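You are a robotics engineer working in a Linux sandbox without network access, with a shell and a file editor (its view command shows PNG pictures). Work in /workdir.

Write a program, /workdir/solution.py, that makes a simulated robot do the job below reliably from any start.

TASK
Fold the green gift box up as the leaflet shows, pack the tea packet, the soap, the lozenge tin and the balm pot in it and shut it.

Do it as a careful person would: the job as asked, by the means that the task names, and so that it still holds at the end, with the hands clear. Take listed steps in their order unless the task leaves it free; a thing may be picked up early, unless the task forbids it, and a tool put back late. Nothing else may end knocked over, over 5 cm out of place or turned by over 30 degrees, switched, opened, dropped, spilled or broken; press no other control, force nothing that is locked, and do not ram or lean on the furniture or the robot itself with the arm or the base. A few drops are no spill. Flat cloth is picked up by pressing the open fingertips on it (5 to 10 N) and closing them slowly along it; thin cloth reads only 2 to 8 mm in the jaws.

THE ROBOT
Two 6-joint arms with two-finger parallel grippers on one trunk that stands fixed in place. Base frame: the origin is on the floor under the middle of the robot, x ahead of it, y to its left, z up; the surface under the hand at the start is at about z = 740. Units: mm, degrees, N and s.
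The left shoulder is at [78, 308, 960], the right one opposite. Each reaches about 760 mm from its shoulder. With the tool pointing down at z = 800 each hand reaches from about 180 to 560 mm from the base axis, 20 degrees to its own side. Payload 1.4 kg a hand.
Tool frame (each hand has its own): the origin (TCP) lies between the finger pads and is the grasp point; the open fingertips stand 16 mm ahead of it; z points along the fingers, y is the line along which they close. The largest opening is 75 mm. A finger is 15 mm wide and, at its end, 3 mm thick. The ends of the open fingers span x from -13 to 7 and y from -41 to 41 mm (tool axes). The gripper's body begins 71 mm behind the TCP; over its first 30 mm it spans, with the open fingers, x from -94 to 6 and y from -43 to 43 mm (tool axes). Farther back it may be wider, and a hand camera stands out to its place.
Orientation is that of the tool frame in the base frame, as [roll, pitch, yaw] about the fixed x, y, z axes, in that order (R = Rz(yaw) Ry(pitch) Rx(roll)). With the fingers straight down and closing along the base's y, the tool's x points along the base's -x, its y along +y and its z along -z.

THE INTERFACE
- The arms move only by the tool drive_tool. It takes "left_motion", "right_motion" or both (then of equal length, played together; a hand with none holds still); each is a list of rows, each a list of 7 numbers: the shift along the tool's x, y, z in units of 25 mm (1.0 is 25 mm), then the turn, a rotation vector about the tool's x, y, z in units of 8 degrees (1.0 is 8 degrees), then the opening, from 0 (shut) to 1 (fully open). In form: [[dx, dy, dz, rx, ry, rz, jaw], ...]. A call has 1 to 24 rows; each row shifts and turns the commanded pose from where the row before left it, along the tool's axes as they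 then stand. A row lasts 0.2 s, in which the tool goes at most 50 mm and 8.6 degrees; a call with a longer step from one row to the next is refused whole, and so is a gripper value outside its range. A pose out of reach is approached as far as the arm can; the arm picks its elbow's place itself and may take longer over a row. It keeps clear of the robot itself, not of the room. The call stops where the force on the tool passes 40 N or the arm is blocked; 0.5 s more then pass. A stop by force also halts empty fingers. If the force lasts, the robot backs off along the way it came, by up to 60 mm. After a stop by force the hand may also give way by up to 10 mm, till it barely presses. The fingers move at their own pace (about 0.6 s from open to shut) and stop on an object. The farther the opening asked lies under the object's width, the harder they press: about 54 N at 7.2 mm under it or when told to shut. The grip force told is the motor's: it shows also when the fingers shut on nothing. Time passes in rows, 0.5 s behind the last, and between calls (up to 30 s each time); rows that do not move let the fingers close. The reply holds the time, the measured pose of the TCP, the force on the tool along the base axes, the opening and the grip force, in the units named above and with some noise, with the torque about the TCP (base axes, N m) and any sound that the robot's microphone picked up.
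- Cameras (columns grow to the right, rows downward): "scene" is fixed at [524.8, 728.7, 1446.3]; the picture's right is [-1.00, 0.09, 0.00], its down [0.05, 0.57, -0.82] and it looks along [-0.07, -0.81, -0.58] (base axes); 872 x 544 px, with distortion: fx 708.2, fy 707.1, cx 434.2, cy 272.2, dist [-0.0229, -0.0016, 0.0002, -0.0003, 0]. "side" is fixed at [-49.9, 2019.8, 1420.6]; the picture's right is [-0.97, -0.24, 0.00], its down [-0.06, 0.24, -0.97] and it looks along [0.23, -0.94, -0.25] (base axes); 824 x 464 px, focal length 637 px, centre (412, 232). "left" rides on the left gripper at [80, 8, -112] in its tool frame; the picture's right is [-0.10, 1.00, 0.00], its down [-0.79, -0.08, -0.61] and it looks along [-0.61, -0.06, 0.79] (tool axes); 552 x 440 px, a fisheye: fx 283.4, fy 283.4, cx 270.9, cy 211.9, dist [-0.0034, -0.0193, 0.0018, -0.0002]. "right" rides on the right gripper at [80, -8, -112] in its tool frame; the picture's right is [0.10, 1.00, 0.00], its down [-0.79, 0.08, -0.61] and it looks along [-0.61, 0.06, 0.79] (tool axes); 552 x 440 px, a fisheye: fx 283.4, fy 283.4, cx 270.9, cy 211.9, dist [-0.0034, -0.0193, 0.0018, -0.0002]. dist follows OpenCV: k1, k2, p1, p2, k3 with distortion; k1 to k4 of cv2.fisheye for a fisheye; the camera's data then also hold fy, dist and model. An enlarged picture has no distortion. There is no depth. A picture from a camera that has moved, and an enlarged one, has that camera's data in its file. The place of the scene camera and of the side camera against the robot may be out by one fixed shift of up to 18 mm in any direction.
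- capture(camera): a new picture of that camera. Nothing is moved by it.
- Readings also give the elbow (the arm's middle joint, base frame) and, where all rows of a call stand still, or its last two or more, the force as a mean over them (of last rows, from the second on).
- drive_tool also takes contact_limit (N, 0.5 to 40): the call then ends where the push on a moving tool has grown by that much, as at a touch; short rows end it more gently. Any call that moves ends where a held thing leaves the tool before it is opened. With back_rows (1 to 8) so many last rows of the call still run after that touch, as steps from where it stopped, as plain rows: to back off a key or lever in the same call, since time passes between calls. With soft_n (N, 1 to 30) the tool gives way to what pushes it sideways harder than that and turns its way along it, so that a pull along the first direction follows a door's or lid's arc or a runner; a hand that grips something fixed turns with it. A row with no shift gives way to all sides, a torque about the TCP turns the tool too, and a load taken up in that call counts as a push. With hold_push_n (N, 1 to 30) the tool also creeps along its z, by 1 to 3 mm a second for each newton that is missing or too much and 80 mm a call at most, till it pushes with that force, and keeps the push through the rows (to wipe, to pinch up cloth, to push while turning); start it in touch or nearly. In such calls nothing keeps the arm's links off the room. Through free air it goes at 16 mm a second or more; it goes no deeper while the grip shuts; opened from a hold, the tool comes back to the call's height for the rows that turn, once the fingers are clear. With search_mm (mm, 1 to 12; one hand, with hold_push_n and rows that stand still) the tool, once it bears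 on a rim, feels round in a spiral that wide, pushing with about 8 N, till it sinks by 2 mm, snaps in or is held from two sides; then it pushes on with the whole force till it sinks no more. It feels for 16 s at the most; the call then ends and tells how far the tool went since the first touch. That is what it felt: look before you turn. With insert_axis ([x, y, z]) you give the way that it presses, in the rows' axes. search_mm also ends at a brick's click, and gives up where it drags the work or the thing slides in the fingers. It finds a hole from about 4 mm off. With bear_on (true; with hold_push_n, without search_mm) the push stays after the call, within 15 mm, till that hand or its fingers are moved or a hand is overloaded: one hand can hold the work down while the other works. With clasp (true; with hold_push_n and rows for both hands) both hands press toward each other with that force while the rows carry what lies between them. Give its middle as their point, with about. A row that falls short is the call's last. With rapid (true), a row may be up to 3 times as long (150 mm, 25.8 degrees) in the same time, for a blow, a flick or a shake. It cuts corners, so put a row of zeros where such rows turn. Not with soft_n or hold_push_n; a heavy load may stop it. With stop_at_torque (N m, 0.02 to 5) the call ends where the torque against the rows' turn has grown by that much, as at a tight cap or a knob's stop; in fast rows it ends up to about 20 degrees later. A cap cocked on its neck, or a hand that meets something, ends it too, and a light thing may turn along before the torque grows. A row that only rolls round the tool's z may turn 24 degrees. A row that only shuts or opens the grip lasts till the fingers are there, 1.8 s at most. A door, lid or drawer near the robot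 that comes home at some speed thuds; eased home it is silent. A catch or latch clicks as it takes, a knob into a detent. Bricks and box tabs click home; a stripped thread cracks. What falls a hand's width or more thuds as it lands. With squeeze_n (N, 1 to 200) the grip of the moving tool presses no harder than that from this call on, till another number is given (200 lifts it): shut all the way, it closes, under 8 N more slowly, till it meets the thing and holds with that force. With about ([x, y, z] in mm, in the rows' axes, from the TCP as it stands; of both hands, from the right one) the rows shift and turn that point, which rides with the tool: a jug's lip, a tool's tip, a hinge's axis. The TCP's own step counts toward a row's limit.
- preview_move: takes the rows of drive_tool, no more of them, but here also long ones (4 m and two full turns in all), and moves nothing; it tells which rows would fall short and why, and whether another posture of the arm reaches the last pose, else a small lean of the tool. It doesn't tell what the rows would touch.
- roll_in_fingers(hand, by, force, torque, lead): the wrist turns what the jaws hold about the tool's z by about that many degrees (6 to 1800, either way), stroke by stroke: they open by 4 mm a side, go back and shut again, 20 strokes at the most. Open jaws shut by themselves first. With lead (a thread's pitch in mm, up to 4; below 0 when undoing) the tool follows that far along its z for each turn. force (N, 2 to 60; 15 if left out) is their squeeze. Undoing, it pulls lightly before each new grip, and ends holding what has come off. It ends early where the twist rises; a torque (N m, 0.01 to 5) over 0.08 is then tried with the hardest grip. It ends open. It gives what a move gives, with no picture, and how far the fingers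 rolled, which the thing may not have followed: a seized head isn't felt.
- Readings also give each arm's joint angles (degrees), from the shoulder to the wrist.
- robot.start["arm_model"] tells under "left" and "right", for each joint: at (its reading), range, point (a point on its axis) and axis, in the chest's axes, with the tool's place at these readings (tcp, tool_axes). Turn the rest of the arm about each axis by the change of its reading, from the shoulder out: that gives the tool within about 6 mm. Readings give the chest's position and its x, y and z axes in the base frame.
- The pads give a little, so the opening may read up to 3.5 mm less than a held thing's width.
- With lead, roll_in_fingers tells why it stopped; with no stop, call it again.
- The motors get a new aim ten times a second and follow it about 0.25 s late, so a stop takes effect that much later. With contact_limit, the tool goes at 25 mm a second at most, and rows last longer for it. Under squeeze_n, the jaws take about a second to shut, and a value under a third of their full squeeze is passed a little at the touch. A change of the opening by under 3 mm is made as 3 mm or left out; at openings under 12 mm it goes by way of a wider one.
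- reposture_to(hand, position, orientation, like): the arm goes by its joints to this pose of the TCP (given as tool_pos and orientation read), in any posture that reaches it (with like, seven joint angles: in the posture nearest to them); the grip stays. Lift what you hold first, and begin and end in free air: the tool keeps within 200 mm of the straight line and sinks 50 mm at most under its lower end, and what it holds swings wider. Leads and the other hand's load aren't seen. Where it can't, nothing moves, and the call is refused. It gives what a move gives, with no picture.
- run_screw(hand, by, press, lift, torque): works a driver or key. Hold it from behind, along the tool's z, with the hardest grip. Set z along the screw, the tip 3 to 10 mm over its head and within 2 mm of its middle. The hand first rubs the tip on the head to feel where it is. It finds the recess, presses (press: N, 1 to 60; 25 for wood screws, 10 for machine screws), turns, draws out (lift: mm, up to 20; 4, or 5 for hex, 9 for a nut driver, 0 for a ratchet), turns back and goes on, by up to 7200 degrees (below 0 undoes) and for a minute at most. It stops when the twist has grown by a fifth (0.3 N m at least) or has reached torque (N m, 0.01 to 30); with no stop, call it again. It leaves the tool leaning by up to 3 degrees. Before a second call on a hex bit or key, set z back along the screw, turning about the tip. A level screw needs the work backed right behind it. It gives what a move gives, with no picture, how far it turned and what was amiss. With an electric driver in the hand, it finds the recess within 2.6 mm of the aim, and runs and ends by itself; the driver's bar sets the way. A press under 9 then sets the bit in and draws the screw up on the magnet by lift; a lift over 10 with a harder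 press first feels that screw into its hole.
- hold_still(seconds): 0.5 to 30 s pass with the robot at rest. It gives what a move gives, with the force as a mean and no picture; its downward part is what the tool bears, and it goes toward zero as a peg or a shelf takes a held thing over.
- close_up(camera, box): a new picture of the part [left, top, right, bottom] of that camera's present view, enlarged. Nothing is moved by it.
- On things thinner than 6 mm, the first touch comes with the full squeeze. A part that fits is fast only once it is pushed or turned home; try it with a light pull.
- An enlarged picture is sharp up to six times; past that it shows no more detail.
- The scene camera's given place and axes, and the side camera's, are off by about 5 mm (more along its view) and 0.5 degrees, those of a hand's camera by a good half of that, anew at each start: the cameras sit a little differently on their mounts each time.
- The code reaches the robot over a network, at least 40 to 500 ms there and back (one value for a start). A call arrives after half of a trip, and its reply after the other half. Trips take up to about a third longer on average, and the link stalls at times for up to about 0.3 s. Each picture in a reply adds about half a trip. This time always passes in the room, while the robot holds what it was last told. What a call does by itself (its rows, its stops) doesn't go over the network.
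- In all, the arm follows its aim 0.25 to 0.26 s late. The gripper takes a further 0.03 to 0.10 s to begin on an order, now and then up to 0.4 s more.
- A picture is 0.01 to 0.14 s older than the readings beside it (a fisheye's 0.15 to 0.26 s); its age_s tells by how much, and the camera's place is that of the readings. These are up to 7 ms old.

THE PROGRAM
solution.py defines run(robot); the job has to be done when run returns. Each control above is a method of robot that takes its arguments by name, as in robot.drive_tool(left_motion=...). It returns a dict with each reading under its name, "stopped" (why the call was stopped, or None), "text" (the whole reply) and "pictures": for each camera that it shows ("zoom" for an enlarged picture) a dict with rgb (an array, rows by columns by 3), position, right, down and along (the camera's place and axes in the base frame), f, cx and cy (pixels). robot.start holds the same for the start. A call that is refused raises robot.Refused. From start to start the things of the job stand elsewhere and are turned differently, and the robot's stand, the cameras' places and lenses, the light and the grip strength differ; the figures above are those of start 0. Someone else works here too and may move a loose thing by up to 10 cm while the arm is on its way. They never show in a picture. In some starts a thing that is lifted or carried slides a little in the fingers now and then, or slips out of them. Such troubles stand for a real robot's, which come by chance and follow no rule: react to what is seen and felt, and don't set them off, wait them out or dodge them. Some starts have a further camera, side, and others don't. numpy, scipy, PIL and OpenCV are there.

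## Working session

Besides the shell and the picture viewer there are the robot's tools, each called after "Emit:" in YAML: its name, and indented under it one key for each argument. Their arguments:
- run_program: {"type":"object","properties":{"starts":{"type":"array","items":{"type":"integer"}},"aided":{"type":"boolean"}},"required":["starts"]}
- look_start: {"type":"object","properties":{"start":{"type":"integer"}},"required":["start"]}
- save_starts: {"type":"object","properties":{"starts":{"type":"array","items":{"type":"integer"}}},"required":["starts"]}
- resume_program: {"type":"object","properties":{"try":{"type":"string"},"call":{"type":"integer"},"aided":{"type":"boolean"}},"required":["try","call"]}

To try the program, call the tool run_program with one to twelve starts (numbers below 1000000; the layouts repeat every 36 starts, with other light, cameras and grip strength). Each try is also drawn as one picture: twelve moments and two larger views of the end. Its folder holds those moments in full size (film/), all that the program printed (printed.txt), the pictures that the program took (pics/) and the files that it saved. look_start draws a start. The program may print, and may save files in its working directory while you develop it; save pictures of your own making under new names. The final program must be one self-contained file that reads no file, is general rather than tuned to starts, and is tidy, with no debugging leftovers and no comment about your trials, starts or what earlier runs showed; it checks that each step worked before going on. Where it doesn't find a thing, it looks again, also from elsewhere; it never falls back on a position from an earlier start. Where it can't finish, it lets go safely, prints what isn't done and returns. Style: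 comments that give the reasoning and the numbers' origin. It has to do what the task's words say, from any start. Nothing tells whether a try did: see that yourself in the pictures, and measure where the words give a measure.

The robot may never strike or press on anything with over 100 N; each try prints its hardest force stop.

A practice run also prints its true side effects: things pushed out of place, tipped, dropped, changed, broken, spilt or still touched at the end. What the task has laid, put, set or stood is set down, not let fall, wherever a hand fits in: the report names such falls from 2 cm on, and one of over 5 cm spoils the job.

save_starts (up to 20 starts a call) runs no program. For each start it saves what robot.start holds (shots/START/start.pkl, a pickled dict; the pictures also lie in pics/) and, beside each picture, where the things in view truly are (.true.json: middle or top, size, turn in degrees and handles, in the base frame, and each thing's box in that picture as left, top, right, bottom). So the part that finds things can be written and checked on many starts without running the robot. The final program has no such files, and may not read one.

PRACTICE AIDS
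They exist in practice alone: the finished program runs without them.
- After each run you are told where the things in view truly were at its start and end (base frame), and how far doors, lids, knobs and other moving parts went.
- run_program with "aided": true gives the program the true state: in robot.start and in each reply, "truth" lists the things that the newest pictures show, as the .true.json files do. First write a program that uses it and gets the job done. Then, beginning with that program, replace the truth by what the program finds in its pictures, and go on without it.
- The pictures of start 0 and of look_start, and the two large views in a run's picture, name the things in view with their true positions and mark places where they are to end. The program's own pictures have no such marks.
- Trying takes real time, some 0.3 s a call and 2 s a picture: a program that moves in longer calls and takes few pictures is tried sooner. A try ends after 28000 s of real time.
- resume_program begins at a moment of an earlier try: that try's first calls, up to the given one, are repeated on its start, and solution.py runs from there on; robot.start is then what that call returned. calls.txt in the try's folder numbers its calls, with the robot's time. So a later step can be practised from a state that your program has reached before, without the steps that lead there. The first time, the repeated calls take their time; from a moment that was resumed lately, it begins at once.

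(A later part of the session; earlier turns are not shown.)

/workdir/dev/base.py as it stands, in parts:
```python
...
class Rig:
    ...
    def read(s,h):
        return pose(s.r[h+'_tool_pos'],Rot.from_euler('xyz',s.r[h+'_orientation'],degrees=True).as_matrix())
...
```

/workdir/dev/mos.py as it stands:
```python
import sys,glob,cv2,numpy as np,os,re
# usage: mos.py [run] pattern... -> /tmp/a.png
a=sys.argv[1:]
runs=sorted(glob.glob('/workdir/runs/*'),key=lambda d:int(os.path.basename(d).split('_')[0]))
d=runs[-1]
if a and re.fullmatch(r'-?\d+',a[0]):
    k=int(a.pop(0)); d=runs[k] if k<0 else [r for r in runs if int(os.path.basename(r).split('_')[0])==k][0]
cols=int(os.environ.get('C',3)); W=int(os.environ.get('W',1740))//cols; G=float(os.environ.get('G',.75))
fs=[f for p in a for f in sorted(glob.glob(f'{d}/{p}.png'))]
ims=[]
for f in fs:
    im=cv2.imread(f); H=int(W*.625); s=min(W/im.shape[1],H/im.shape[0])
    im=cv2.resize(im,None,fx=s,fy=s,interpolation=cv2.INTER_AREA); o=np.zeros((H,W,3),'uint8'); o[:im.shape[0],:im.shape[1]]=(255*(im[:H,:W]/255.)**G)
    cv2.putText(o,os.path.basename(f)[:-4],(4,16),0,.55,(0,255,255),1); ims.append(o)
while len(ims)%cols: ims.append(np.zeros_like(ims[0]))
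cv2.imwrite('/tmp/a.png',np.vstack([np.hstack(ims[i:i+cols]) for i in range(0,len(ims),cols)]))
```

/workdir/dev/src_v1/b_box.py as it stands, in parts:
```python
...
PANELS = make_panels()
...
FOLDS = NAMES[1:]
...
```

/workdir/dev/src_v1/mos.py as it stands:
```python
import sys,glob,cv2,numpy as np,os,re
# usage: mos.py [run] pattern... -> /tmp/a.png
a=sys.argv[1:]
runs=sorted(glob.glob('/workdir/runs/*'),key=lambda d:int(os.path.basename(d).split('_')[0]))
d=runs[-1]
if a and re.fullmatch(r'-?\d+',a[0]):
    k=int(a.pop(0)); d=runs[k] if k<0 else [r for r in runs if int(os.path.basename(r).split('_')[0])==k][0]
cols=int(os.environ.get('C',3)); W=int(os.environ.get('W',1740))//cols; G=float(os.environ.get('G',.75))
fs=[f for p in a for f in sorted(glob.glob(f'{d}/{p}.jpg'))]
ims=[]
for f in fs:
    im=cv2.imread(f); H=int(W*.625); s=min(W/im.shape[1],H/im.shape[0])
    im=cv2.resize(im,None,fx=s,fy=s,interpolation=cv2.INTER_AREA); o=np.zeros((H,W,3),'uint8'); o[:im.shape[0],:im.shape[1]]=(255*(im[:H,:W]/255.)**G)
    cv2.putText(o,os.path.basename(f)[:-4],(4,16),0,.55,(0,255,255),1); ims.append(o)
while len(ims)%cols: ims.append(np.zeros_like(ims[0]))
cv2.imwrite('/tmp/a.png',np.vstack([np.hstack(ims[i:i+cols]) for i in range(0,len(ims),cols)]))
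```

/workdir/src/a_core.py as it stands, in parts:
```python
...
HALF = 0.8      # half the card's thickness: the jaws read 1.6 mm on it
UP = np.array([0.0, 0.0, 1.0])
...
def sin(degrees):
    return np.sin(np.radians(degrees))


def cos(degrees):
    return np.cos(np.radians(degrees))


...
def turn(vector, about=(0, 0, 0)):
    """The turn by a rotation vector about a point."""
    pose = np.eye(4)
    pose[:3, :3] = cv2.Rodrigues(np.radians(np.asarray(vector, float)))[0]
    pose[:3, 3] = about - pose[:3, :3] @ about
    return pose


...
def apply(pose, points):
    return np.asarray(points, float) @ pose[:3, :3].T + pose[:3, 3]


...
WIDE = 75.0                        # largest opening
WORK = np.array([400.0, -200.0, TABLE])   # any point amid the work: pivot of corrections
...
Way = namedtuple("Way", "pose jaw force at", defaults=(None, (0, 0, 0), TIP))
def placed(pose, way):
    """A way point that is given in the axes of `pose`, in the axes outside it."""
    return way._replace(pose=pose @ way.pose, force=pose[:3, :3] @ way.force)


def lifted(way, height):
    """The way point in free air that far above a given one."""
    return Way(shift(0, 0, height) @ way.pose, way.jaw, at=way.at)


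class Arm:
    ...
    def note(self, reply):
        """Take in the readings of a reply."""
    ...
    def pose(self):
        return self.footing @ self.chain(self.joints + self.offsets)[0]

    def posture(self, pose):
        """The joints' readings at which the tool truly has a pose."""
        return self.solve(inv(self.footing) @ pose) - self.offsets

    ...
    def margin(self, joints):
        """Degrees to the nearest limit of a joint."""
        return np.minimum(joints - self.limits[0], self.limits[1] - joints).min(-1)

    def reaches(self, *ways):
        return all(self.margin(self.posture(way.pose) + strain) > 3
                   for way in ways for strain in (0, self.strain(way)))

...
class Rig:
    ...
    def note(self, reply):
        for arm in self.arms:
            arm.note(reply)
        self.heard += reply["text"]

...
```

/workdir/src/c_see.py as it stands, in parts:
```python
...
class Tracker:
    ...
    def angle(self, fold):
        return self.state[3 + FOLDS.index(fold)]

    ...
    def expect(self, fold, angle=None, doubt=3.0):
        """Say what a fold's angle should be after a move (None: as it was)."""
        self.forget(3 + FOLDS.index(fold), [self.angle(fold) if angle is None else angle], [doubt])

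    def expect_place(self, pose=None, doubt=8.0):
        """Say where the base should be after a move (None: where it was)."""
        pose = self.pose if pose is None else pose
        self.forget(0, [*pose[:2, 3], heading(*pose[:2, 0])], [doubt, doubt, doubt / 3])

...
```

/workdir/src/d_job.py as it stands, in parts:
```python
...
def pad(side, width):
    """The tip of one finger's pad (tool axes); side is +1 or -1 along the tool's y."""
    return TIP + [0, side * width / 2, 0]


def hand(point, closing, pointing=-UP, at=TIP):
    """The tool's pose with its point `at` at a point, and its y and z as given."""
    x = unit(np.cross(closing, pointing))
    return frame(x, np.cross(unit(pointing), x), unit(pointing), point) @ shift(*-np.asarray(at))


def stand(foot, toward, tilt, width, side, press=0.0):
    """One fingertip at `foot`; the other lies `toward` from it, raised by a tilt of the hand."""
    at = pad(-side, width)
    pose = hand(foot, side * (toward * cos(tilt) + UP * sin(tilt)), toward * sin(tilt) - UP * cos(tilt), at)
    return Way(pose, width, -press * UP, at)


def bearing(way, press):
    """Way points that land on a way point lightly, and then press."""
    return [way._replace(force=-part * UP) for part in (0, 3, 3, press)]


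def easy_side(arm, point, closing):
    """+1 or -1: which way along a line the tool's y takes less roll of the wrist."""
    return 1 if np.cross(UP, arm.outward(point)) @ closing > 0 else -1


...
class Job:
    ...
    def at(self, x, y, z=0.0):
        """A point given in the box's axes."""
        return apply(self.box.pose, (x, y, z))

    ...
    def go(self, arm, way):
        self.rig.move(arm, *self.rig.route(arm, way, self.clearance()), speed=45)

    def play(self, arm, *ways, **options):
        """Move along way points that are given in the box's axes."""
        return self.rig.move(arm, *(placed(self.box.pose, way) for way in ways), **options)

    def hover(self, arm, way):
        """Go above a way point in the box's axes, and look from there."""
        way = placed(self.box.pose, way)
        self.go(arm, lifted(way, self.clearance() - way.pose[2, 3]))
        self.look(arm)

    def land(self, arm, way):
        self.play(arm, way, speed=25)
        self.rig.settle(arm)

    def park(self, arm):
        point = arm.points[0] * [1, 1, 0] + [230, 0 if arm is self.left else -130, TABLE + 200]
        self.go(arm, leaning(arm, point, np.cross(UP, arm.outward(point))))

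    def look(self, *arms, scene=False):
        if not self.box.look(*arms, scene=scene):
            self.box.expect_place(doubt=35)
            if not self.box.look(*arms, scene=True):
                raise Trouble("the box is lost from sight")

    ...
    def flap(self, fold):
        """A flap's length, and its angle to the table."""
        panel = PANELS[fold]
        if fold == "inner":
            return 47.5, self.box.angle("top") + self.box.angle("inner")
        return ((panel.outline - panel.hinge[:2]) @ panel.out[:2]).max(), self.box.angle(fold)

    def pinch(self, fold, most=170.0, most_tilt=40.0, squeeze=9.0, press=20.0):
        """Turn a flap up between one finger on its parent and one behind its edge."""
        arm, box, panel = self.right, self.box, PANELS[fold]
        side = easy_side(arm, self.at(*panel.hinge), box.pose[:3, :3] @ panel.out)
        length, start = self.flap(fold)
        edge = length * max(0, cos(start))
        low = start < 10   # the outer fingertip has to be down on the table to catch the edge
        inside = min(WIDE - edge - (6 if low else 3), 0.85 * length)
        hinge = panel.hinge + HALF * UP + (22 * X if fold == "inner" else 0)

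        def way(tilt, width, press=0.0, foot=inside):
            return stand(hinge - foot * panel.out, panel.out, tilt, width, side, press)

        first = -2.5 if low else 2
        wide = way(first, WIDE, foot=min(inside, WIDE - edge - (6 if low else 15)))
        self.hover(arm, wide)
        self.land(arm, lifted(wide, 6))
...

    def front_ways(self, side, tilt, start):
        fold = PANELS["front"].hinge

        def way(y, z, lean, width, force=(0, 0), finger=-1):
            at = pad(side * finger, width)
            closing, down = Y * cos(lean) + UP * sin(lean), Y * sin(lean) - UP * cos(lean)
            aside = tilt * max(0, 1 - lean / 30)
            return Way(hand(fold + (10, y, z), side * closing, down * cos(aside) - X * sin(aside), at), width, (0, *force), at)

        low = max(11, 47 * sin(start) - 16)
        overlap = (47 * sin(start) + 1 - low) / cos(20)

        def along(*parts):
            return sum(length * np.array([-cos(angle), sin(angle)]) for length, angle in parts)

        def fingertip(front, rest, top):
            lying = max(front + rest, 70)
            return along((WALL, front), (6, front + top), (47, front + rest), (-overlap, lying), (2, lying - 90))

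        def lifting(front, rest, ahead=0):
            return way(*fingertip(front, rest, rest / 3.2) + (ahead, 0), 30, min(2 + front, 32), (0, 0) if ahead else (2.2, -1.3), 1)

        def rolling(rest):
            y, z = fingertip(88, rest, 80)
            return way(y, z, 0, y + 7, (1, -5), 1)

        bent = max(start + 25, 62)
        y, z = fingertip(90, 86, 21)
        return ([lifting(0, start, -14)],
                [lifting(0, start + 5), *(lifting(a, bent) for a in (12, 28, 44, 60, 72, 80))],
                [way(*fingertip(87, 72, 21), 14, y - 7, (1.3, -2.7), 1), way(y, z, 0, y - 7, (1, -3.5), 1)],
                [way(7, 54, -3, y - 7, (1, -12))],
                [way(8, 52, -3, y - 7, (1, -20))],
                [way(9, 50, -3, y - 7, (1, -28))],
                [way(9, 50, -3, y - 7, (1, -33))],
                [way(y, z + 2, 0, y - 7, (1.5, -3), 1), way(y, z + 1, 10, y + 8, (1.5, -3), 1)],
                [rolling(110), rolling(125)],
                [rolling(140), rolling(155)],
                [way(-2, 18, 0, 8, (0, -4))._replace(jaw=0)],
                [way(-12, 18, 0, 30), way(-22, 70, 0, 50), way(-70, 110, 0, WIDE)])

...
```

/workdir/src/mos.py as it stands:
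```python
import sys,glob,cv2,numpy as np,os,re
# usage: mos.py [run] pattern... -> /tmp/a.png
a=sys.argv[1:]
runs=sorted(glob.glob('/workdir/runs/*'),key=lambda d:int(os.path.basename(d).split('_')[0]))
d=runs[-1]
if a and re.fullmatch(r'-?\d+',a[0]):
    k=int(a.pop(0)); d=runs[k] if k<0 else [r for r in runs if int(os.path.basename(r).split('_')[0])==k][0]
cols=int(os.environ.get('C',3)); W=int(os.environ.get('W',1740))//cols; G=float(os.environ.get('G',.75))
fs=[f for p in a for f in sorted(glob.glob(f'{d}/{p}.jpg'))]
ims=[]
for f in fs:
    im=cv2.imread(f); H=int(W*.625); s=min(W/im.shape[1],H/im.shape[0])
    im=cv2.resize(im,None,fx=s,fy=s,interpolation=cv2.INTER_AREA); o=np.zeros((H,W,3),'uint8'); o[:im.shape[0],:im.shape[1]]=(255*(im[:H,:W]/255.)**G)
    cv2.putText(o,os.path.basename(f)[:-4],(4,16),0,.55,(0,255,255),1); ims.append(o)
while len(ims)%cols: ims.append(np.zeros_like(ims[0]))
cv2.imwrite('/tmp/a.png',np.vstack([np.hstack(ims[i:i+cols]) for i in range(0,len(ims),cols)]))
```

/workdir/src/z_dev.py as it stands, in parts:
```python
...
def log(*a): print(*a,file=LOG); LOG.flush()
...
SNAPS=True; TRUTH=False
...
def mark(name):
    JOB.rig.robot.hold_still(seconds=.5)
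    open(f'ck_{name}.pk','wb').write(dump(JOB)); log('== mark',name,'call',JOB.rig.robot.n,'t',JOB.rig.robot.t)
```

Emit:
resume_program:
  try: "027_start6"
  call: 271
  aided: true

```text
start 6: the program ran to its end; ended at 477 s after 28 calls; force stops 0; side effects: none; picture: runs/036_start6/film.png
truly, at the start (base frame, mm): green gift box middle [497.0, -212.0, 741.0], turned 171.0 degrees; tea packet middle [379.0, 76.0, 758.0], turned -97.0 degrees; green gift box inside top [497.0, -214.0, 742.0], turned 171.0 degrees; soap middle [395.0, 170.0, 758.0], turned -97.0 degrees; lozenge tin middle [478.0, 156.0, 757.0], turned -97.0 degrees; balm pot middle [462.0, 62.0, 757.0], turned -99.0 degrees; green gift box right side middle [388.0, -195.0, 741.0], turned to 0.0 degrees (shut 90.0, open 0.0); green gift box right back ear middle [372.0, -293.0, 741.0], turned to 0.0 degrees (shut 90.0, open 0.0); goods board middle [429.0, 116.0, 744.0], turned -99.0 degrees; green gift box right front ear middle [404.0, -94.0, 741.0], turned to -0.0 degrees (shut 90.0, open 0.0); green gift box back wall middle [481.0, -311.0, 741.0], turned to -0.0 degrees (shut 90.0, open 0.0); green gift box right lid wing middle [365.0, -392.0, 741.0], turned to 0.0 degrees (shut 90.0, open 0.0); green gift box front wall middle [513.0, -113.0, 741.0], turned to -0.0 degrees (shut 90.0, open 0.0); green gift box wall top middle [517.0, -87.0, 741.0], turned to -0.0 degrees (shut 90.0, open 0.0); green gift box inner wall middle [521.0, -60.0, 741.0], turned to -0.0 degrees (shut 90.0, open 0.0); green gift box lid middle [466.0, -405.0, 741.0], turned to 0.0 degrees (shut 90.0, open 0.0)
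truly, at the end (base frame, mm): green gift box middle [416.0, -196.0, 741.0], turned -173.0 degrees; tea packet middle [380.0, 77.0, 758.0], turned -97.0 degrees; green gift box inside top [416.0, -198.0, 743.0], turned -173.0 degrees; soap middle [395.0, 171.0, 758.0], turned -97.0 degrees; lozenge tin middle [478.0, 158.0, 757.0], turned -97.0 degrees; balm pot middle [463.0, 63.0, 757.0], turned -99.0 degrees; green gift box inner wall middle [399.0, -56.0, 764.0], turned to 44.4 degrees (shut 90.0, open 0.0); green gift box wall top middle [401.0, -70.0, 742.0], turned to 16.3 degrees (shut 90.0, open 0.0); green gift box right front ear middle [345.0, -127.0, 770.0], turned to 80.6 degrees (shut 90.0, open 0.0); green gift box front wall middle [404.0, -97.0, 741.0], turned to -0.0 degrees (shut 90.0, open 0.0); green gift box left front ear middle [467.0, -109.0, 769.0], turned to 75.6 degrees (shut 90.0, open 0.0); green gift box right side middle [326.0, -207.0, 765.0], turned to 80.1 degrees (shut 90.0, open 0.0); goods board middle [429.0, 117.0, 744.0], turned -99.0 degrees; green gift box left side middle [505.0, -185.0, 765.0], turned to 82.4 degrees (shut 90.0, open 0.0); green gift box right back ear middle [362.0, -279.0, 769.0], turned to 82.6 degrees (shut 90.0, open 0.0); green gift box left back ear middle [489.0, -267.0, 769.0], turned to 75.1 degrees (shut 90.0, open 0.0)
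truly, parts that move: green gift box right side turns from 90 (shut) to 0 (open) degrees: 0 at the start, 0 to 80.1 on the way, 80.1 at the end; green gift box right back ear turns from 90 (shut) to 0 (open) degrees: 0 at the start, 0 to 83 on the way, 82.6 at the end; green gift box right front ear turns from 90 (shut) to 0 (open) degrees: -0 at the start, -0 to 80.8 on the way, 80.6 at the end; green gift box back wall turns from 90 (shut) to 0 (open) degrees: -0 at the start, -0 to -0 on the way, -0 at the end; green gift box right lid wing turns from 90 (shut) to 0 (open) degrees: 0 at the start, 0 to 0 on the way, 0 at the end; green gift box front wall turns from 90 (shut) to 0 (open) degrees: -0 at the start, -0.1 to -0 on the way, -0 at the end; green gift box wall top turns from 90 (shut) to 0 (open) degrees: -0 at the start, -0 to 38.2 on the way, 16.3 at the end; green gift box inner wall turns from 90 (shut) to 0 (open) degrees: -0 at the start, -0 to 87.5 on the way, 44.4 at the end
```

```bash
cd /workdir/src; ./lg; C=3 W=520 python3 mos.py 's*'
```

```text
== runs/036_start6
273  look r  122/126 414 -191 187 top:4 inn:26 rs:82 rfe:83 rbe:82 ls:83 lfe:77 lbe:75  ERR top:-4 inn:5
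280 tilted 40 w49 inside 31 r[22,-100,-1] lag[0,1,2] F[5,-2,24] w40/0 | 415 -188 187 top:18 inn:88 rs:80 rfe:81 rbe:83 ls:82 lfe:76 lbe:75
282 level r[22,-104,-0] lag[0,5,1] F[1,1,24] w37/0 | 415 -188 187 top:12 inn:66
284 touch r[21,-104,-0] lag[1,4,1] F[2,-0,24] w31/0 | 415 -188 187 top:14 inn:70
286 close25 r[21,-102,-0] lag[1,2,1] F[-2,-2,22] w27/12 | 415 -188 187 top:20 inn:73
288 close19 r[21,-107,-1] lag[1,0,1] F[1,1,22] w21/14 | 416 -190 187 
290 close10 r[21,-114,-1] lag[1,-1,1] F[1,1,23] w13/14 | 416 -193 187 top:18
292 close0 r[21,-120,-0] lag[1,-3,1] F[-2,1,23] w4/54 | 417 -195 187 inn:75
294 roll r[20,-118,1] lag[2,-5,-0] F[-2,-1,12] w4/54 | 417 -195 187 top:38
296 off r[21,-117,94] lag[1,2,-3] F[-6,-2,-1] w60/0 | 416 -196 187 top:16 inn:44
298 seen | 416 -196 187 
298  look rs  450/498 415 -199 187 top:22 inn:40 rs:82 rfe:82 rbe:82 ls:83 lfe:77 lbe:74  ERR top:6 inn:-5
== mark braked call 299 t 477.1
end 477.1 real 64
```

View /tmp/a.png

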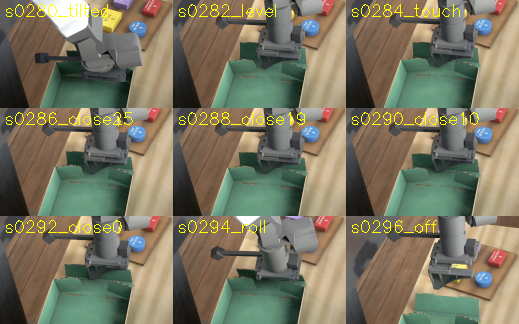

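```bash
cd /workdir/src
cat > e6.py <<'E'
def script(j):
    global TRUTH,SNAPS
    TRUTH=True; SNAPS=False
    self=j; press=22
    arm, box, panel = self.right, self.box, PANELS['top']
    side = easy_side(arm, self.at(*panel.hinge), box.pose[:3, :3] @ panel.out)
    hinge = panel.hinge + HALF * UP + 22 * X
    def way(tilt, width, foot, press=0.0):
        return stand(hinge - foot * panel.out, panel.out, tilt, width, side, press)
    wide=way(2,WIDE,18)
    self.hover(arm, wide)
    self.land(arm, lifted(wide, 6))
    self.play(arm, *bearing(wide, press), speed=10)
    self.play(arm, way(10,50,18,press), way(10,30,18,press), squeeze_n=200)
    for k in range(3):
        self.play(arm, way(0,24,18,press), way(0,12,8,press), way(0,2,1,press)._replace(jaw=0), speed=6)
        note('closed')
        done=arm.width<2.5
        self.play(arm, way(15 if done else 40, 2, 1, 14)._replace(jaw=0))
        note('rolled')
        self.play(arm, way(15, 14, 4, 0), lifted(way(0, 34, 18, 0),3))
        note('open')
        if done: break
        self.play(arm, *bearing(way(0,34,18), press), speed=10)
    self.play(arm,lifted(way(0, 60, 15),90))
    box.expect_place(); box.expect('top',50,10); box.expect('inner',25,15)
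    self.look(arm,scene=True)
    mark('braked')
E
./mk e6.py 036 braked
```

```text
resume 036_start6 299
```

Emit:
resume_program:
  try: "036_start6"
  call: 299
  aided: true

```text
start 6: the program ran to its end; ended at 516 s after 32 calls; force stops 0; side effects: none; picture: runs/037_start6/film.png
truly, at the start (base frame, mm): green gift box middle [497.0, -212.0, 741.0], turned 171.0 degrees; tea packet middle [379.0, 76.0, 758.0], turned -97.0 degrees; green gift box inside top [497.0, -214.0, 742.0], turned 171.0 degrees; soap middle [395.0, 170.0, 758.0], turned -97.0 degrees; lozenge tin middle [478.0, 156.0, 757.0], turned -97.0 degrees; balm pot middle [462.0, 62.0, 757.0], turned -99.0 degrees; green gift box right side middle [388.0, -195.0, 741.0], turned to 0.0 degrees (shut 90.0, open 0.0); green gift box right back ear middle [372.0, -293.0, 741.0], turned to 0.0 degrees (shut 90.0, open 0.0); goods board middle [429.0, 116.0, 744.0], turned -99.0 degrees; green gift box right front ear middle [404.0, -94.0, 741.0], turned to -0.0 degrees (shut 90.0, open 0.0); green gift box back wall middle [481.0, -311.0, 741.0], turned to -0.0 degrees (shut 90.0, open 0.0); green gift box right lid wing middle [365.0, -392.0, 741.0], turned to 0.0 degrees (shut 90.0, open 0.0); green gift box front wall middle [513.0, -113.0, 741.0], turned to -0.0 degrees (shut 90.0, open 0.0); green gift box wall top middle [517.0, -87.0, 741.0], turned to -0.0 degrees (shut 90.0, open 0.0); green gift box inner wall middle [521.0, -60.0, 741.0], turned to -0.0 degrees (shut 90.0, open 0.0); green gift box lid middle [466.0, -405.0, 741.0], turned to 0.0 degrees (shut 90.0, open 0.0)
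truly, at the end (base frame, mm): green gift box middle [429.0, -207.0, 741.0], turned -173.0 degrees; tea packet middle [380.0, 77.0, 758.0], turned -97.0 degrees; green gift box inside top [429.0, -208.0, 743.0], turned -173.0 degrees; soap middle [395.0, 171.0, 758.0], turned -97.0 degrees; lozenge tin middle [478.0, 158.0, 757.0], turned -97.0 degrees; balm pot middle [463.0, 63.0, 757.0], turned -99.0 degrees; green gift box inner wall middle [414.0, -81.0, 770.0], turned to 44.6 degrees (shut 90.0, open 0.0); green gift box wall top middle [414.0, -81.0, 744.0], turned to 49.7 degrees (shut 90.0, open 0.0); green gift box right front ear middle [360.0, -138.0, 769.0], turned to 83.6 degrees (shut 90.0, open 0.0); green gift box front wall middle [417.0, -107.0, 741.0], turned to -0.0 degrees (shut 90.0, open 0.0); green gift box left front ear middle [480.0, -120.0, 769.0], turned to 75.0 degrees (shut 90.0, open 0.0); green gift box right side middle [340.0, -217.0, 765.0], turned to 82.7 degrees (shut 90.0, open 0.0); green gift box left side middle [518.0, -196.0, 765.0], turned to 82.5 degrees (shut 90.0, open 0.0); goods board middle [429.0, 117.0, 744.0], turned -99.0 degrees; green gift box right back ear middle [375.0, -290.0, 768.0], turned to 82.2 degrees (shut 90.0, open 0.0); green gift box left back ear middle [502.0, -278.0, 768.0], turned to 75.0 degrees (shut 90.0, open 0.0)
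truly, parts that move: green gift box right side turns from 90 (shut) to 0 (open) degrees: 0 at the start, 0 to 84.2 on the way, 82.7 at the end; green gift box right back ear turns from 90 (shut) to 0 (open) degrees: 0 at the start, 0 to 83 on the way, 82.2 at the end; green gift box right front ear turns from 90 (shut) to 0 (open) degrees: -0 at the start, -0 to 101.9 on the way, 83.6 at the end; green gift box back wall turns from 90 (shut) to 0 (open) degrees: -0 at the start, -0 to -0 on the way, -0 at the end; green gift box right lid wing turns from 90 (shut) to 0 (open) degrees: 0 at the start, 0 to 0 on the way, 0 at the end; green gift box front wall turns from 90 (shut) to 0 (open) degrees: -0 at the start, -0.1 to 3.9 on the way, -0 at the end; green gift box wall top turns from 90 (shut) to 0 (open) degrees: -0 at the start, -0 to 95.9 on the way, 49.7 at the end; green gift box inner wall turns from 90 (shut) to 0 (open) degrees: -0 at the start, -0 to 87.5 on the way, 44.6 at the end
```

```bash
cd /workdir/src; ./lg
```

```text
== runs/037_start6
301  look r  135/140 415 -199 187 top:21 inn:41 rs:82 rfe:82 rbe:82 ls:83 lfe:77 lbe:74  ERR top:5 inn:-4
308 closed r[22,-121,-0] lag[-0,-2,1] F[4,3,23] w4/54 | 418 -202 187 top:28 inn:66 rs:80 rfe:80 rbe:82 ls:82 lfe:76 lbe:75
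310 rolled r[13,-113,3] lag[9,-10,-2] F[6,-0,21] w3/54 | 436 -202 191 fro:2 top:66 inn:61 ls:89 lfe:94
312 open r[20,-106,8] lag[2,0,-4] F[-6,-2,-1] w34/0 | 436 -203 191 fro:-0 top:32 inn:45 ls:83 lfe:82
315 closed r[20,-112,-1] lag[2,-11,1] F[-1,1,22] w4/54 | 436 -205 191 top:50 inn:43
317 rolled r[17,-108,3] lag[5,-15,-2] F[-3,1,21] w3/55 | 433 -209 188 fro:4 top:90 inn:35 rfe:85
319 open r[20,-105,7] lag[2,-1,-3] F[-4,-1,-1] w34/0 | 429 -206 187 fro:-0 top:44 inn:45 rfe:84 lfe:75
322 closed r[22,-112,-1] lag[0,-11,1] F[-1,2,23] w2/54 | 430 -208 187 top:70 inn:21
324 rolled r[22,-110,-0] lag[0,-13,1] F[1,2,18] w3/54 | 430 -208 187 top:96 inn:35 rs:84 rfe:102
326 open r[21,-105,6] lag[1,-1,-2] F[7,5,2] w34/0 | 429 -206 187 top:50 inn:45 rs:83 rfe:84
330 seen | 429 -207 187 
330  look rs  398/461 428 -209 187 top:43 inn:52 rs:82 rfe:82 rbe:82 ls:83 lfe:77 lbe:74  ERR top:-7 inn:7
== mark braked call 331 t 515.8
end 515.8 real 78
```

```bash
cd /workdir/src
python3 - <<'E'
import re
s=open('d_job.py').read()
s=s.replace('''        if fold == "inner":
            return 47.5, self.box.angle("top") + self.box.angle("inner")
''','''        if fold == "inner":
            return 47.5, self.box.angle("top") + self.box.angle("inner")
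        if fold == "front":
            return 53.0, self.box.angle("front") + 4
''').replace('(22 * X if fold == "inner" else 0)','(22 * X if fold in ("inner", "front") else 0)')
a=s.index('    def front_ways')
s=s[:a]+'''    def front_ways(self, side, tilt, start):
        fold = PANELS["front"].hinge

        def way(front, radius, lean, width, force=(0, 0), off=2.0):
            at = pad(-side, width)
            closing, down = Y * cos(lean) + UP * sin(lean), Y * sin(lean) - UP * cos(lean)
            aside = tilt * max(0, 1 - lean / 30)
            point = fold + (10, -radius * cos(front) - off * sin(front), radius * sin(front) - off * cos(front))
            return Way(hand(point, side * closing, down * cos(aside) - X * sin(aside), at), width, (0, *force), at)

        return ([way(start, 85, 52, 52, off=9)],
                [way(start, 37, 52, 52, off=9), way(start + 5, 37, 52, 45)],
                [way(70, 37, 42, 45, (2, 0)), way(90, 37, 30, 45, (4, 0))],
                [way(90, 37, 0, 42, (4, -2))],
                [way(90, 26, 0, 31, (2, -4))],
                [way(90, 17, 0, 19, (1, -4))],
                [way(90, 15, 0, 8, (0, -2))],
                [way(90, 15, 0, 8)._replace(jaw=0)],
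                [way(90, 15, 0, 30, off=12), way(90, 70, 0, 50, off=22), way(70, 130, 20, WIDE, off=22)])

    def front(self):
        left, right, box = self.left, self.right, self.box
        side = easy_side(left, self.at(0, -75), box.pose[:3, 1])
        for tilt in range(0, 45, 5):
            (first,), *parts = self.front_ways(side, tilt, box.angle("front"))
            if left.reaches(*(placed(box.pose, part[-1]) for part in parts)):
                break
        log('side', side, 'tilt', tilt)
        pin = stand(np.array([18, 30, HALF]), -Y, 30, 14, easy_side(right, self.at(0, 45), -box.pose[:3, 1]))
        self.go(right, placed(box.pose, lifted(pin, 8)))
        self.play(right, *bearing(pin, 16))
        box.expect_place(doubt=4)
        self.hover(left, first._replace(jaw=WIDE))
        self.land(left, first)
        for k, part in enumerate(parts):
            self.play(left, *part, speed=12, squeeze_n=30)
            note(f'roll{k}', True, left)
        self.play(right, pin, lifted(pin, 60))
        self.park(right)
        box.expect_place()
        for fold in FOLDS:
            if fold in ("front", "top", "inner") or "side" in fold or "front ear" in fold:
                box.expect(fold, 89, 3)
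        self.look(left, scene=True)
        self.park(left)
'''
open('d_job.py','w').write(s)
E
cat > e6.py <<'E'
def script(j):
    for k in range(3):
        if j.box.angle('front')>38: break
        j.pinch('front',most=90)
    mark('raised')
    j.front()
    mark('front')
E
./mk e6.py 037 braked
```

```text
resume 037_start6 331
```

Emit:
resume_program:
  try: "037_start6"
  call: 331
  aided: true

```text
start 6: the program ran to its end; ended at 589 s after 52 calls; force stops 0; side effects: none; picture: runs/038_start6/film.png
truly, at the start (base frame, mm): green gift box middle [497.0, -212.0, 741.0], turned 171.0 degrees; tea packet middle [379.0, 76.0, 758.0], turned -97.0 degrees; green gift box inside top [497.0, -214.0, 742.0], turned 171.0 degrees; soap middle [395.0, 170.0, 758.0], turned -97.0 degrees; lozenge tin middle [478.0, 156.0, 757.0], turned -97.0 degrees; balm pot middle [462.0, 62.0, 757.0], turned -99.0 degrees; green gift box right side middle [388.0, -195.0, 741.0], turned to 0.0 degrees (shut 90.0, open 0.0); green gift box right back ear middle [372.0, -293.0, 741.0], turned to 0.0 degrees (shut 90.0, open 0.0); goods board middle [429.0, 116.0, 744.0], turned -99.0 degrees; green gift box right front ear middle [404.0, -94.0, 741.0], turned to -0.0 degrees (shut 90.0, open 0.0); green gift box back wall middle [481.0, -311.0, 741.0], turned to -0.0 degrees (shut 90.0, open 0.0); green gift box right lid wing middle [365.0, -392.0, 741.0], turned to 0.0 degrees (shut 90.0, open 0.0); green gift box front wall middle [513.0, -113.0, 741.0], turned to -0.0 degrees (shut 90.0, open 0.0); green gift box wall top middle [517.0, -87.0, 741.0], turned to -0.0 degrees (shut 90.0, open 0.0); green gift box inner wall middle [521.0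, -60.0, 741.0], turned to -0.0 degrees (shut 90.0, open 0.0); green gift box lid middle [466.0, -405.0, 741.0], turned to 0.0 degrees (shut 90.0, open 0.0)
truly, at the end (base frame, mm): green gift box middle [439.0, -210.0, 741.0], turned -173.0 degrees; tea packet middle [380.0, 77.0, 758.0], turned -97.0 degrees; green gift box inside top [439.0, -212.0, 743.0], turned -173.0 degrees; soap middle [395.0, 171.0, 758.0], turned -97.0 degrees; lozenge tin middle [478.0, 158.0, 757.0], turned -97.0 degrees; balm pot middle [463.0, 63.0, 757.0], turned -99.0 degrees; green gift box right lid wing middle [362.0, -420.0, 741.0], turned to 0.1 degrees (shut 90.0, open 0.0); green gift box right back ear middle [388.0, -293.0, 766.0], turned to 82.0 degrees (shut 90.0, open 0.0); green gift box lid middle [462.0, -404.0, 741.0], turned to -0.0 degrees (shut 90.0, open 0.0); green gift box lid flap middle [473.0, -495.0, 741.0], turned to 0.1 degrees (shut 90.0, open 0.0); green gift box right side middle [353.0, -220.0, 766.0], turned to 88.6 degrees (shut 90.0, open 0.0); green gift box back wall middle [451.0, -310.0, 741.0], turned to 0.0 degrees (shut 90.0, open 0.0); goods board middle [429.0, 117.0, 744.0], turned -99.0 degrees; green gift box left back ear middle [509.0, -283.0, 766.0], turned to 73.7 degrees (shut 90.0, open 0.0); green gift box left lid wing middle [562.0, -396.0, 741.0], turned to 0.1 degrees (shut 90.0, open 0.0); green gift box right front ear middle [373.0, -145.0, 766.0], turned to 89.6 degrees (shut 90.0, open 0.0)
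truly, parts that move: green gift box right side turns from 90 (shut) to 0 (open) degrees: 0 at the start, 0 to 88.9 on the way, 88.6 at the end; green gift box right back ear turns from 90 (shut) to 0 (open) degrees: 0 at the start, 0 to 82.6 on the way, 82 at the end; green gift box right front ear turns from 90 (shut) to 0 (open) degrees: -0 at the start, -0 to 101.9 on the way, 89.6 at the end; green gift box back wall turns from 90 (shut) to 0 (open) degrees: -0 at the start, -0 to -0 on the way, 0 at the end; green gift box right lid wing turns from 90 (shut) to 0 (open) degrees: 0 at the start, 0 to 0.1 on the way, 0.1 at the end; green gift box front wall turns from 90 (shut) to 0 (open) degrees: -0 at the start, -0.1 to 91.3 on the way, 89.6 at the end; green gift box wall top turns from 90 (shut) to 0 (open) degrees: -0 at the start, -0 to 95.9 on the way, 75.4 at the end; green gift box inner wall turns from 90 (shut) to 0 (open) degrees: -0 at the start, -0 to 108.2 on the way, 103.5 at the end
```

```bash
cd /workdir/src; ./lg; cat mos.py; C=4 W=1600 python3 mos.py 's*'
```

```text
== runs/038_start6
333  look r  181/197 428 -209 187 top:43 inn:52 rs:82 rfe:83 rbe:82 ls:83 lfe:76 lbe:74  ERR top:-7 inn:8
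339 tilted 40 w63 r[19,-65,1] lag[3,5,0] F[1,-4,19] w54/6 | 429 -206 187 fro:50 top:77 inn:34 rs:83 rfe:94 rbe:82 ls:82 lfe:95 lbe:75
340 peak 58 r[19,-65,1] lag[3,5,0] F[1,-4,19] w54/6 | 429 -206 187 
343 seen | 430 -214 187 fro:23 top:50 inn:38 rfe:84 lfe:82
343  look rs  432/542 429 -216 187 fro:17 top:46 inn:48 rs:82 rfe:83 rbe:82 ls:83 lfe:82 lbe:74  ERR fro:-5 top:-4 inn:11
345  look r  168/192 429 -216 187 fro:17 top:47 inn:48 rs:82 rfe:83 rbe:82 ls:83 lfe:82 lbe:74  ERR fro:-5 inn:10
350 tilted 40 w60 r[22,-57,1] lag[0,4,0] F[3,-2,21] w45/0 | 430 -214 187 fro:87 top:47 rfe:95 lfe:100
351 peak 76 r[22,-57,1] lag[0,4,0] F[3,-2,21] w45/0 | 430 -214 187 fro:91 rfe:98 lfe:101
354 seen | 431 -216 187 fro:45 rfe:84 lfe:82
354  look rs  391/481 430 -218 187 fro:39 top:47 inn:48 rs:82 rfe:83 rbe:82 ls:83 lfe:82 lbe:74  ERR fro:-6 inn:10
== mark raised call 355 t 550.5
side -1 tilt 40
359  look l  107/136 436 -215 187 fro:39 top:47 inn:48 rs:82 rfe:83 rbe:82 ls:83 lfe:82 lbe:74  ERR fro:-5 inn:10
363 roll0 l[10,-101,29] lag[-0,-2,-5] F[1,-2,-1] w44/0 | 438 -212 187 fro:47 top:56 inn:48 ls:85
365 roll1 l[10,-74,39] lag[0,-4,-2] F[9,-15,-1] w44/2 | 438 -212 187 fro:91 top:45 inn:43 rfe:100 lfe:94
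367 roll2 l[12,-72,50] lag[-2,-5,-13] F[-0,-1,4] w42/3 | 438 -212 187 top:37 inn:70 rs:85 rfe:98 lfe:99
369 roll3 l[14,-74,25] lag[-4,-3,1] F[3,-14,5] w31/1 | 438 -212 187 top:74 rs:88 rfe:92 ls:88 lfe:92
371 roll4 l[13,-76,11] lag[-3,-1,6] F[-0,2,3] w20/4 | 438 -212 187 top:84 inn:82 rfe:90 lfe:90
373 roll5 l[12,-77,12] lag[-2,-1,3] F[-5,10,-1] w8/3 | 438 -212 187 top:74 inn:106
375 roll6 l[12,-77,11] lag[-2,-1,4] F[1,-3,-1] w7/39 | 438 -212 187 
377 roll7 l[11,-143,113] lag[-1,2,2] F[1,-0,-1] w75/0 | 438 -212 187 inn:104
381 seen | 439 -210 187 top:75
381  look ls  381/431 437 -213 187 fro:90 top:89 inn:89 rs:89 rfe:89 rbe:82 ls:89 lfe:85 lbe:74  ERR top:13 inn:-14 lfe:-4
== mark front call 383 t 589.0
end 589.0 real 149
import sys,glob,cv2,numpy as np,os,re
# usage: mos.py [run] pattern... -> /tmp/a.png
a=sys.argv[1:]
runs=sorted(glob.glob('/workdir/runs/*'),key=lambda d:int(os.path.basename(d).split('_')[0]))
d=runs[-1]
if a and re.fullmatch(r'-?\d+',a[0]):
    k=int(a.pop(0)); d=runs[k] if k<0 else [r for r in runs if int(os.path.basename(r).split('_')[0])==k][0]
cols=int(os.environ.get('C',3)); W=int(os.environ.get('W',1740))//cols; G=float(os.environ.get('G',.75))
fs=[f for p in a for f in sorted(glob.glob(f'{d}/{p}.jpg'))]
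ims=[]
for f in fs:
    im=cv2.imread(f); H=int(W*.625); s=min(W/im.shape[1],H/im.shape[0])
    im=cv2.resize(im,None,fx=s,fy=s,interpolation=cv2.INTER_AREA); o=np.zeros((H,W,3),'uint8'); o[:im.shape[0],:im.shape[1]]=(255*(im[:H,:W]/255.)**G)
    cv2.putText(o,os.path.basename(f)[:-4],(4,16),0,.55,(0,255,255),1); ims.append(o)
while len(ims)%cols: ims.append(np.zeros_like(ims[0]))
cv2.imwrite('/tmp/a.png',np.vstack([np.hstack(ims[i:i+cols]) for i in range(0,len(ims),cols)]))
```

View /tmp/a.png

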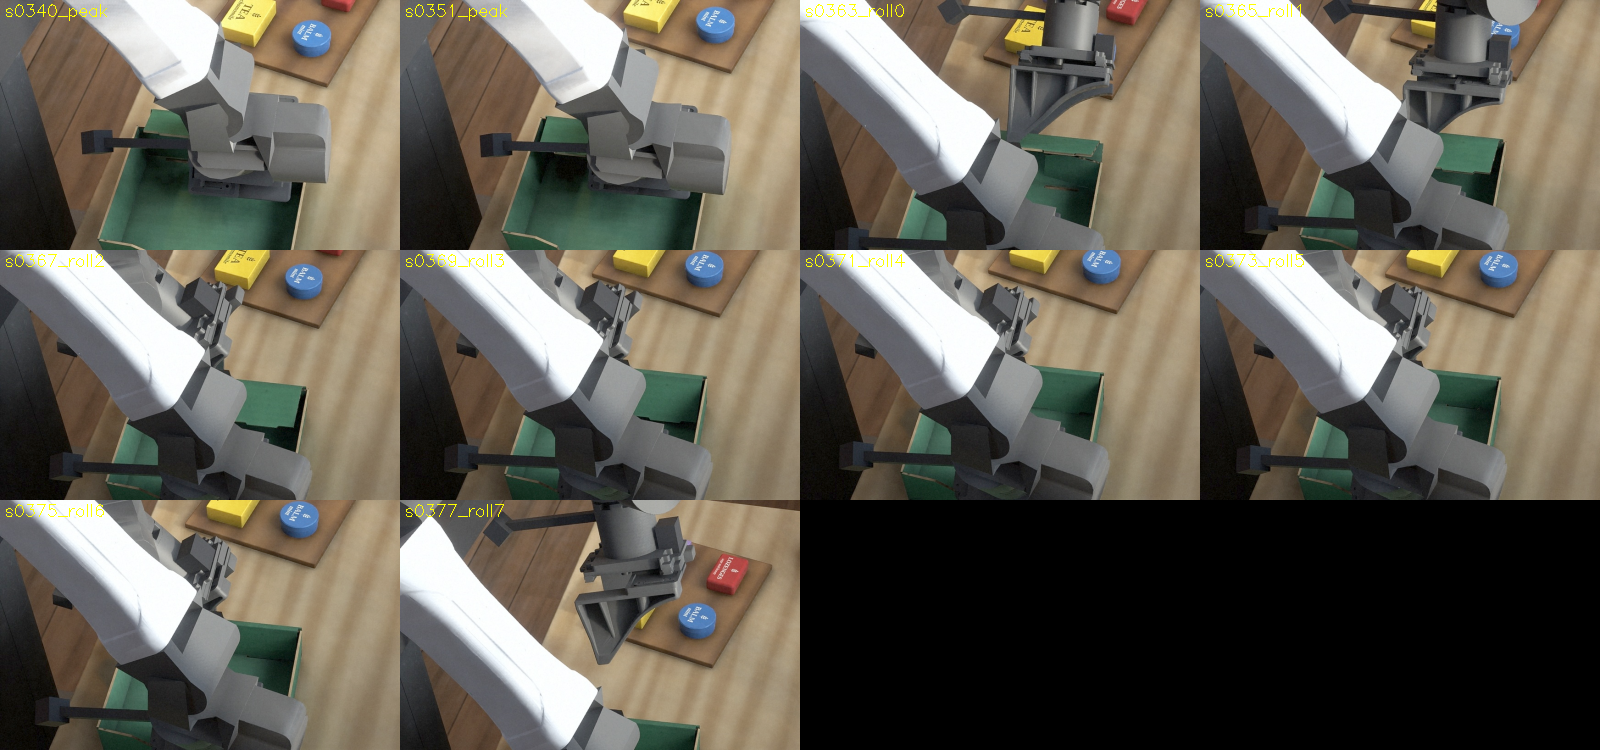

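```bash
cd /workdir
rm -rf dev/src_v2; cp -r src dev/src_v2; grep -i -E "click|sound|hear" runs/038*/calls.txt runs/038*/printed.txt | head; tail -15 runs/038*/calls.txt | cut -c1-300; cat runs/038*/printed.txt; ls runs/038*/film
```

```text
369 569.9 s close_up
370 571.5 s drive_tool
371 571.8 s close_up
372 573.1 s drive_tool
373 573.3 s close_up
374 574.9 s drive_tool
375 575.2 s close_up
376 578.5 s drive_tool
377 578.8 s close_up
378 580.8 s drive_tool
379 583.1 s drive_tool
380 583.4 s capture
381 583.8 s close_up
382 587.8 s drive_tool
383 589.0 s hold_still
00_475s.png
01_475s.png
02_501s.png
03_501s.png
04_527s.png
05_527s.png
06_558s.png
07_558s.png
08_588s.png
09_588s.png
10_589s.png
11_589s.png
```

View /workdir/runs/038_start6/film.png

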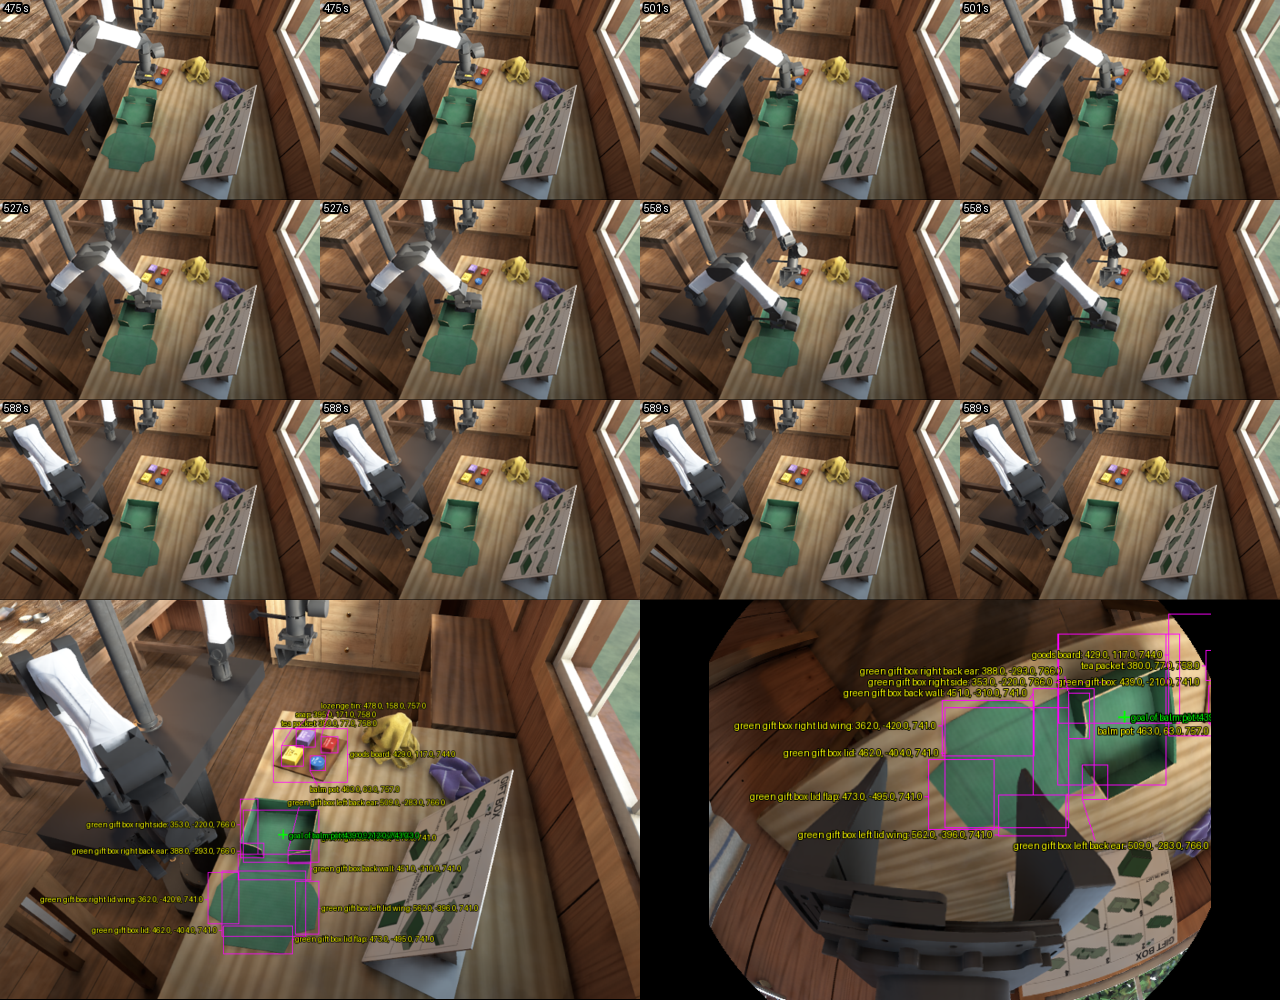

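```bash
cd /workdir/src; cat > e6.py <<'E'
def script(j):
    global TRUTH,SNAPS
    TRUTH=True; SNAPS=False
    arm,box=j.right,j.box
    side=easy_side(arm,j.at(0,-75),box.pose[:3,1])
    tilt=12
    best=None
    for s in (1,-1):
        at=np.array([-2.5,0,14.8]); w=Way(hand((0,-72,50),s*X,-UP,at),3,at=at); w=w._replace(pose=w.pose@turn((0,tilt,0),at))
        m=arm.margin(arm.posture(box.pose@w.pose)); log(s,m,apply(w.pose,[(2.5,0,15.9),(-7.4,0,13.7)]))
        if best is None or m>best[0]: best=m,w
    w=best[1]
    j.hover(arm,w._replace(jaw=WIDE)); j.land(arm,lifted(w,8))
    j.play(arm,*bearing(w,12)); note('p12')
    j.play(arm,w._replace(force=-24*UP)); note('p24')
    j.play(arm,w,lifted(w,30)); note('off')
    j.play(arm,*bearing(w,24)); j.rig.robot.hold_still(seconds=20); note('held')
    j.play(arm,w,lifted(w,60)); note('off')
    for fold in('tuck','right wing','left wing'):
        log('--',fold)
        for k in range(6):
            if j.box.angle(fold)>58: break
            j.pinch(fold,most=135)
        mark(fold.split()[0])
E
./mk e6.py 038 front
```

```text
resume 038_start6 383
```

Emit:
resume_program:
  try: "038_start6"
  call: 383
  aided: true

```text
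start 6: the program ran to its end; ended at 744 s after 98 calls; force stops 0; side effects: none; picture: runs/039_start6/film.png
truly, at the start (base frame, mm): green gift box middle [497.0, -212.0, 741.0], turned 171.0 degrees; tea packet middle [379.0, 76.0, 758.0], turned -97.0 degrees; green gift box inside top [497.0, -214.0, 742.0], turned 171.0 degrees; soap middle [395.0, 170.0, 758.0], turned -97.0 degrees; lozenge tin middle [478.0, 156.0, 757.0], turned -97.0 degrees; balm pot middle [462.0, 62.0, 757.0], turned -99.0 degrees; green gift box right side middle [388.0, -195.0, 741.0], turned to 0.0 degrees (shut 90.0, open 0.0); green gift box right back ear middle [372.0, -293.0, 741.0], turned to 0.0 degrees (shut 90.0, open 0.0); goods board middle [429.0, 116.0, 744.0], turned -99.0 degrees; green gift box right front ear middle [404.0, -94.0, 741.0], turned to -0.0 degrees (shut 90.0, open 0.0); green gift box back wall middle [481.0, -311.0, 741.0], turned to -0.0 degrees (shut 90.0, open 0.0); green gift box right lid wing middle [365.0, -392.0, 741.0], turned to 0.0 degrees (shut 90.0, open 0.0); green gift box front wall middle [513.0, -113.0, 741.0], turned to -0.0 degrees (shut 90.0, open 0.0); green gift box wall top middle [517.0, -87.0, 741.0], turned to -0.0 degrees (shut 90.0, open 0.0); green gift box inner wall middle [521.0, -60.0, 741.0], turned to -0.0 degrees (shut 90.0, open 0.0); green gift box lid middle [466.0, -405.0, 741.0], turned to 0.0 degrees (shut 90.0, open 0.0)
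truly, at the end (base frame, mm): green gift box middle [437.0, -203.0, 741.0], turned -173.0 degrees; tea packet middle [380.0, 77.0, 758.0], turned -97.0 degrees; green gift box inside top [437.0, -205.0, 743.0], turned -173.0 degrees; soap middle [395.0, 171.0, 758.0], turned -97.0 degrees; lozenge tin middle [478.0, 158.0, 757.0], turned -97.0 degrees; balm pot middle [463.0, 63.0, 757.0], turned -99.0 degrees; green gift box right lid wing middle [374.0, -411.0, 759.0], turned to 74.0 degrees (shut 90.0, open 0.0); green gift box lid flap middle [470.0, -475.0, 760.0], turned to 67.8 degrees (shut 90.0, open 0.0); green gift box lid middle [461.0, -397.0, 741.0], turned to 0.0 degrees (shut 90.0, open 0.0); green gift box right back ear middle [386.0, -286.0, 766.0], turned to 81.9 degrees (shut 90.0, open 0.0); green gift box back wall middle [449.0, -302.0, 741.0], turned to -0.0 degrees (shut 90.0, open 0.0); green gift box left back ear middle [507.0, -275.0, 766.0], turned to 73.7 degrees (shut 90.0, open 0.0); green gift box left lid wing middle [561.0, -388.0, 741.0], turned to 0.1 degrees (shut 90.0, open 0.0); green gift box right side middle [351.0, -214.0, 766.0], turned to 88.9 degrees (shut 90.0, open 0.0); green gift box left side middle [523.0, -192.0, 766.0], turned to 88.9 degrees (shut 90.0, open 0.0); green gift box right front ear middle [371.0, -138.0, 766.0], turned to 89.6 degrees (shut 90.0, open 0.0)
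truly, parts that move: green gift box right side turns from 90 (shut) to 0 (open) degrees: 0 at the start, 0 to 88.9 on the way, 88.9 at the end; green gift box right back ear turns from 90 (shut) to 0 (open) degrees: 0 at the start, 0 to 82.2 on the way, 81.9 at the end; green gift box right front ear turns from 90 (shut) to 0 (open) degrees: -0 at the start, -0 to 100.3 on the way, 89.6 at the end; green gift box back wall turns from 90 (shut) to 0 (open) degrees: -0 at the start, -0.2 to -0 on the way, -0 at the end; green gift box right lid wing turns from 90 (shut) to 0 (open) degrees: 0 at the start, 0 to 139.6 on the way, 74 at the end; green gift box front wall turns from 90 (shut) to 0 (open) degrees: -0 at the start, -0 to 91.3 on the way, 89.4 at the end; green gift box wall top turns from 90 (shut) to 0 (open) degrees: -0 at the start, -0 to 84.1 on the way, 84.1 at the end; green gift box inner wall turns from 90 (shut) to 0 (open) degrees: -0 at the start, -0 to 108.2 on the way, 95 at the end
```

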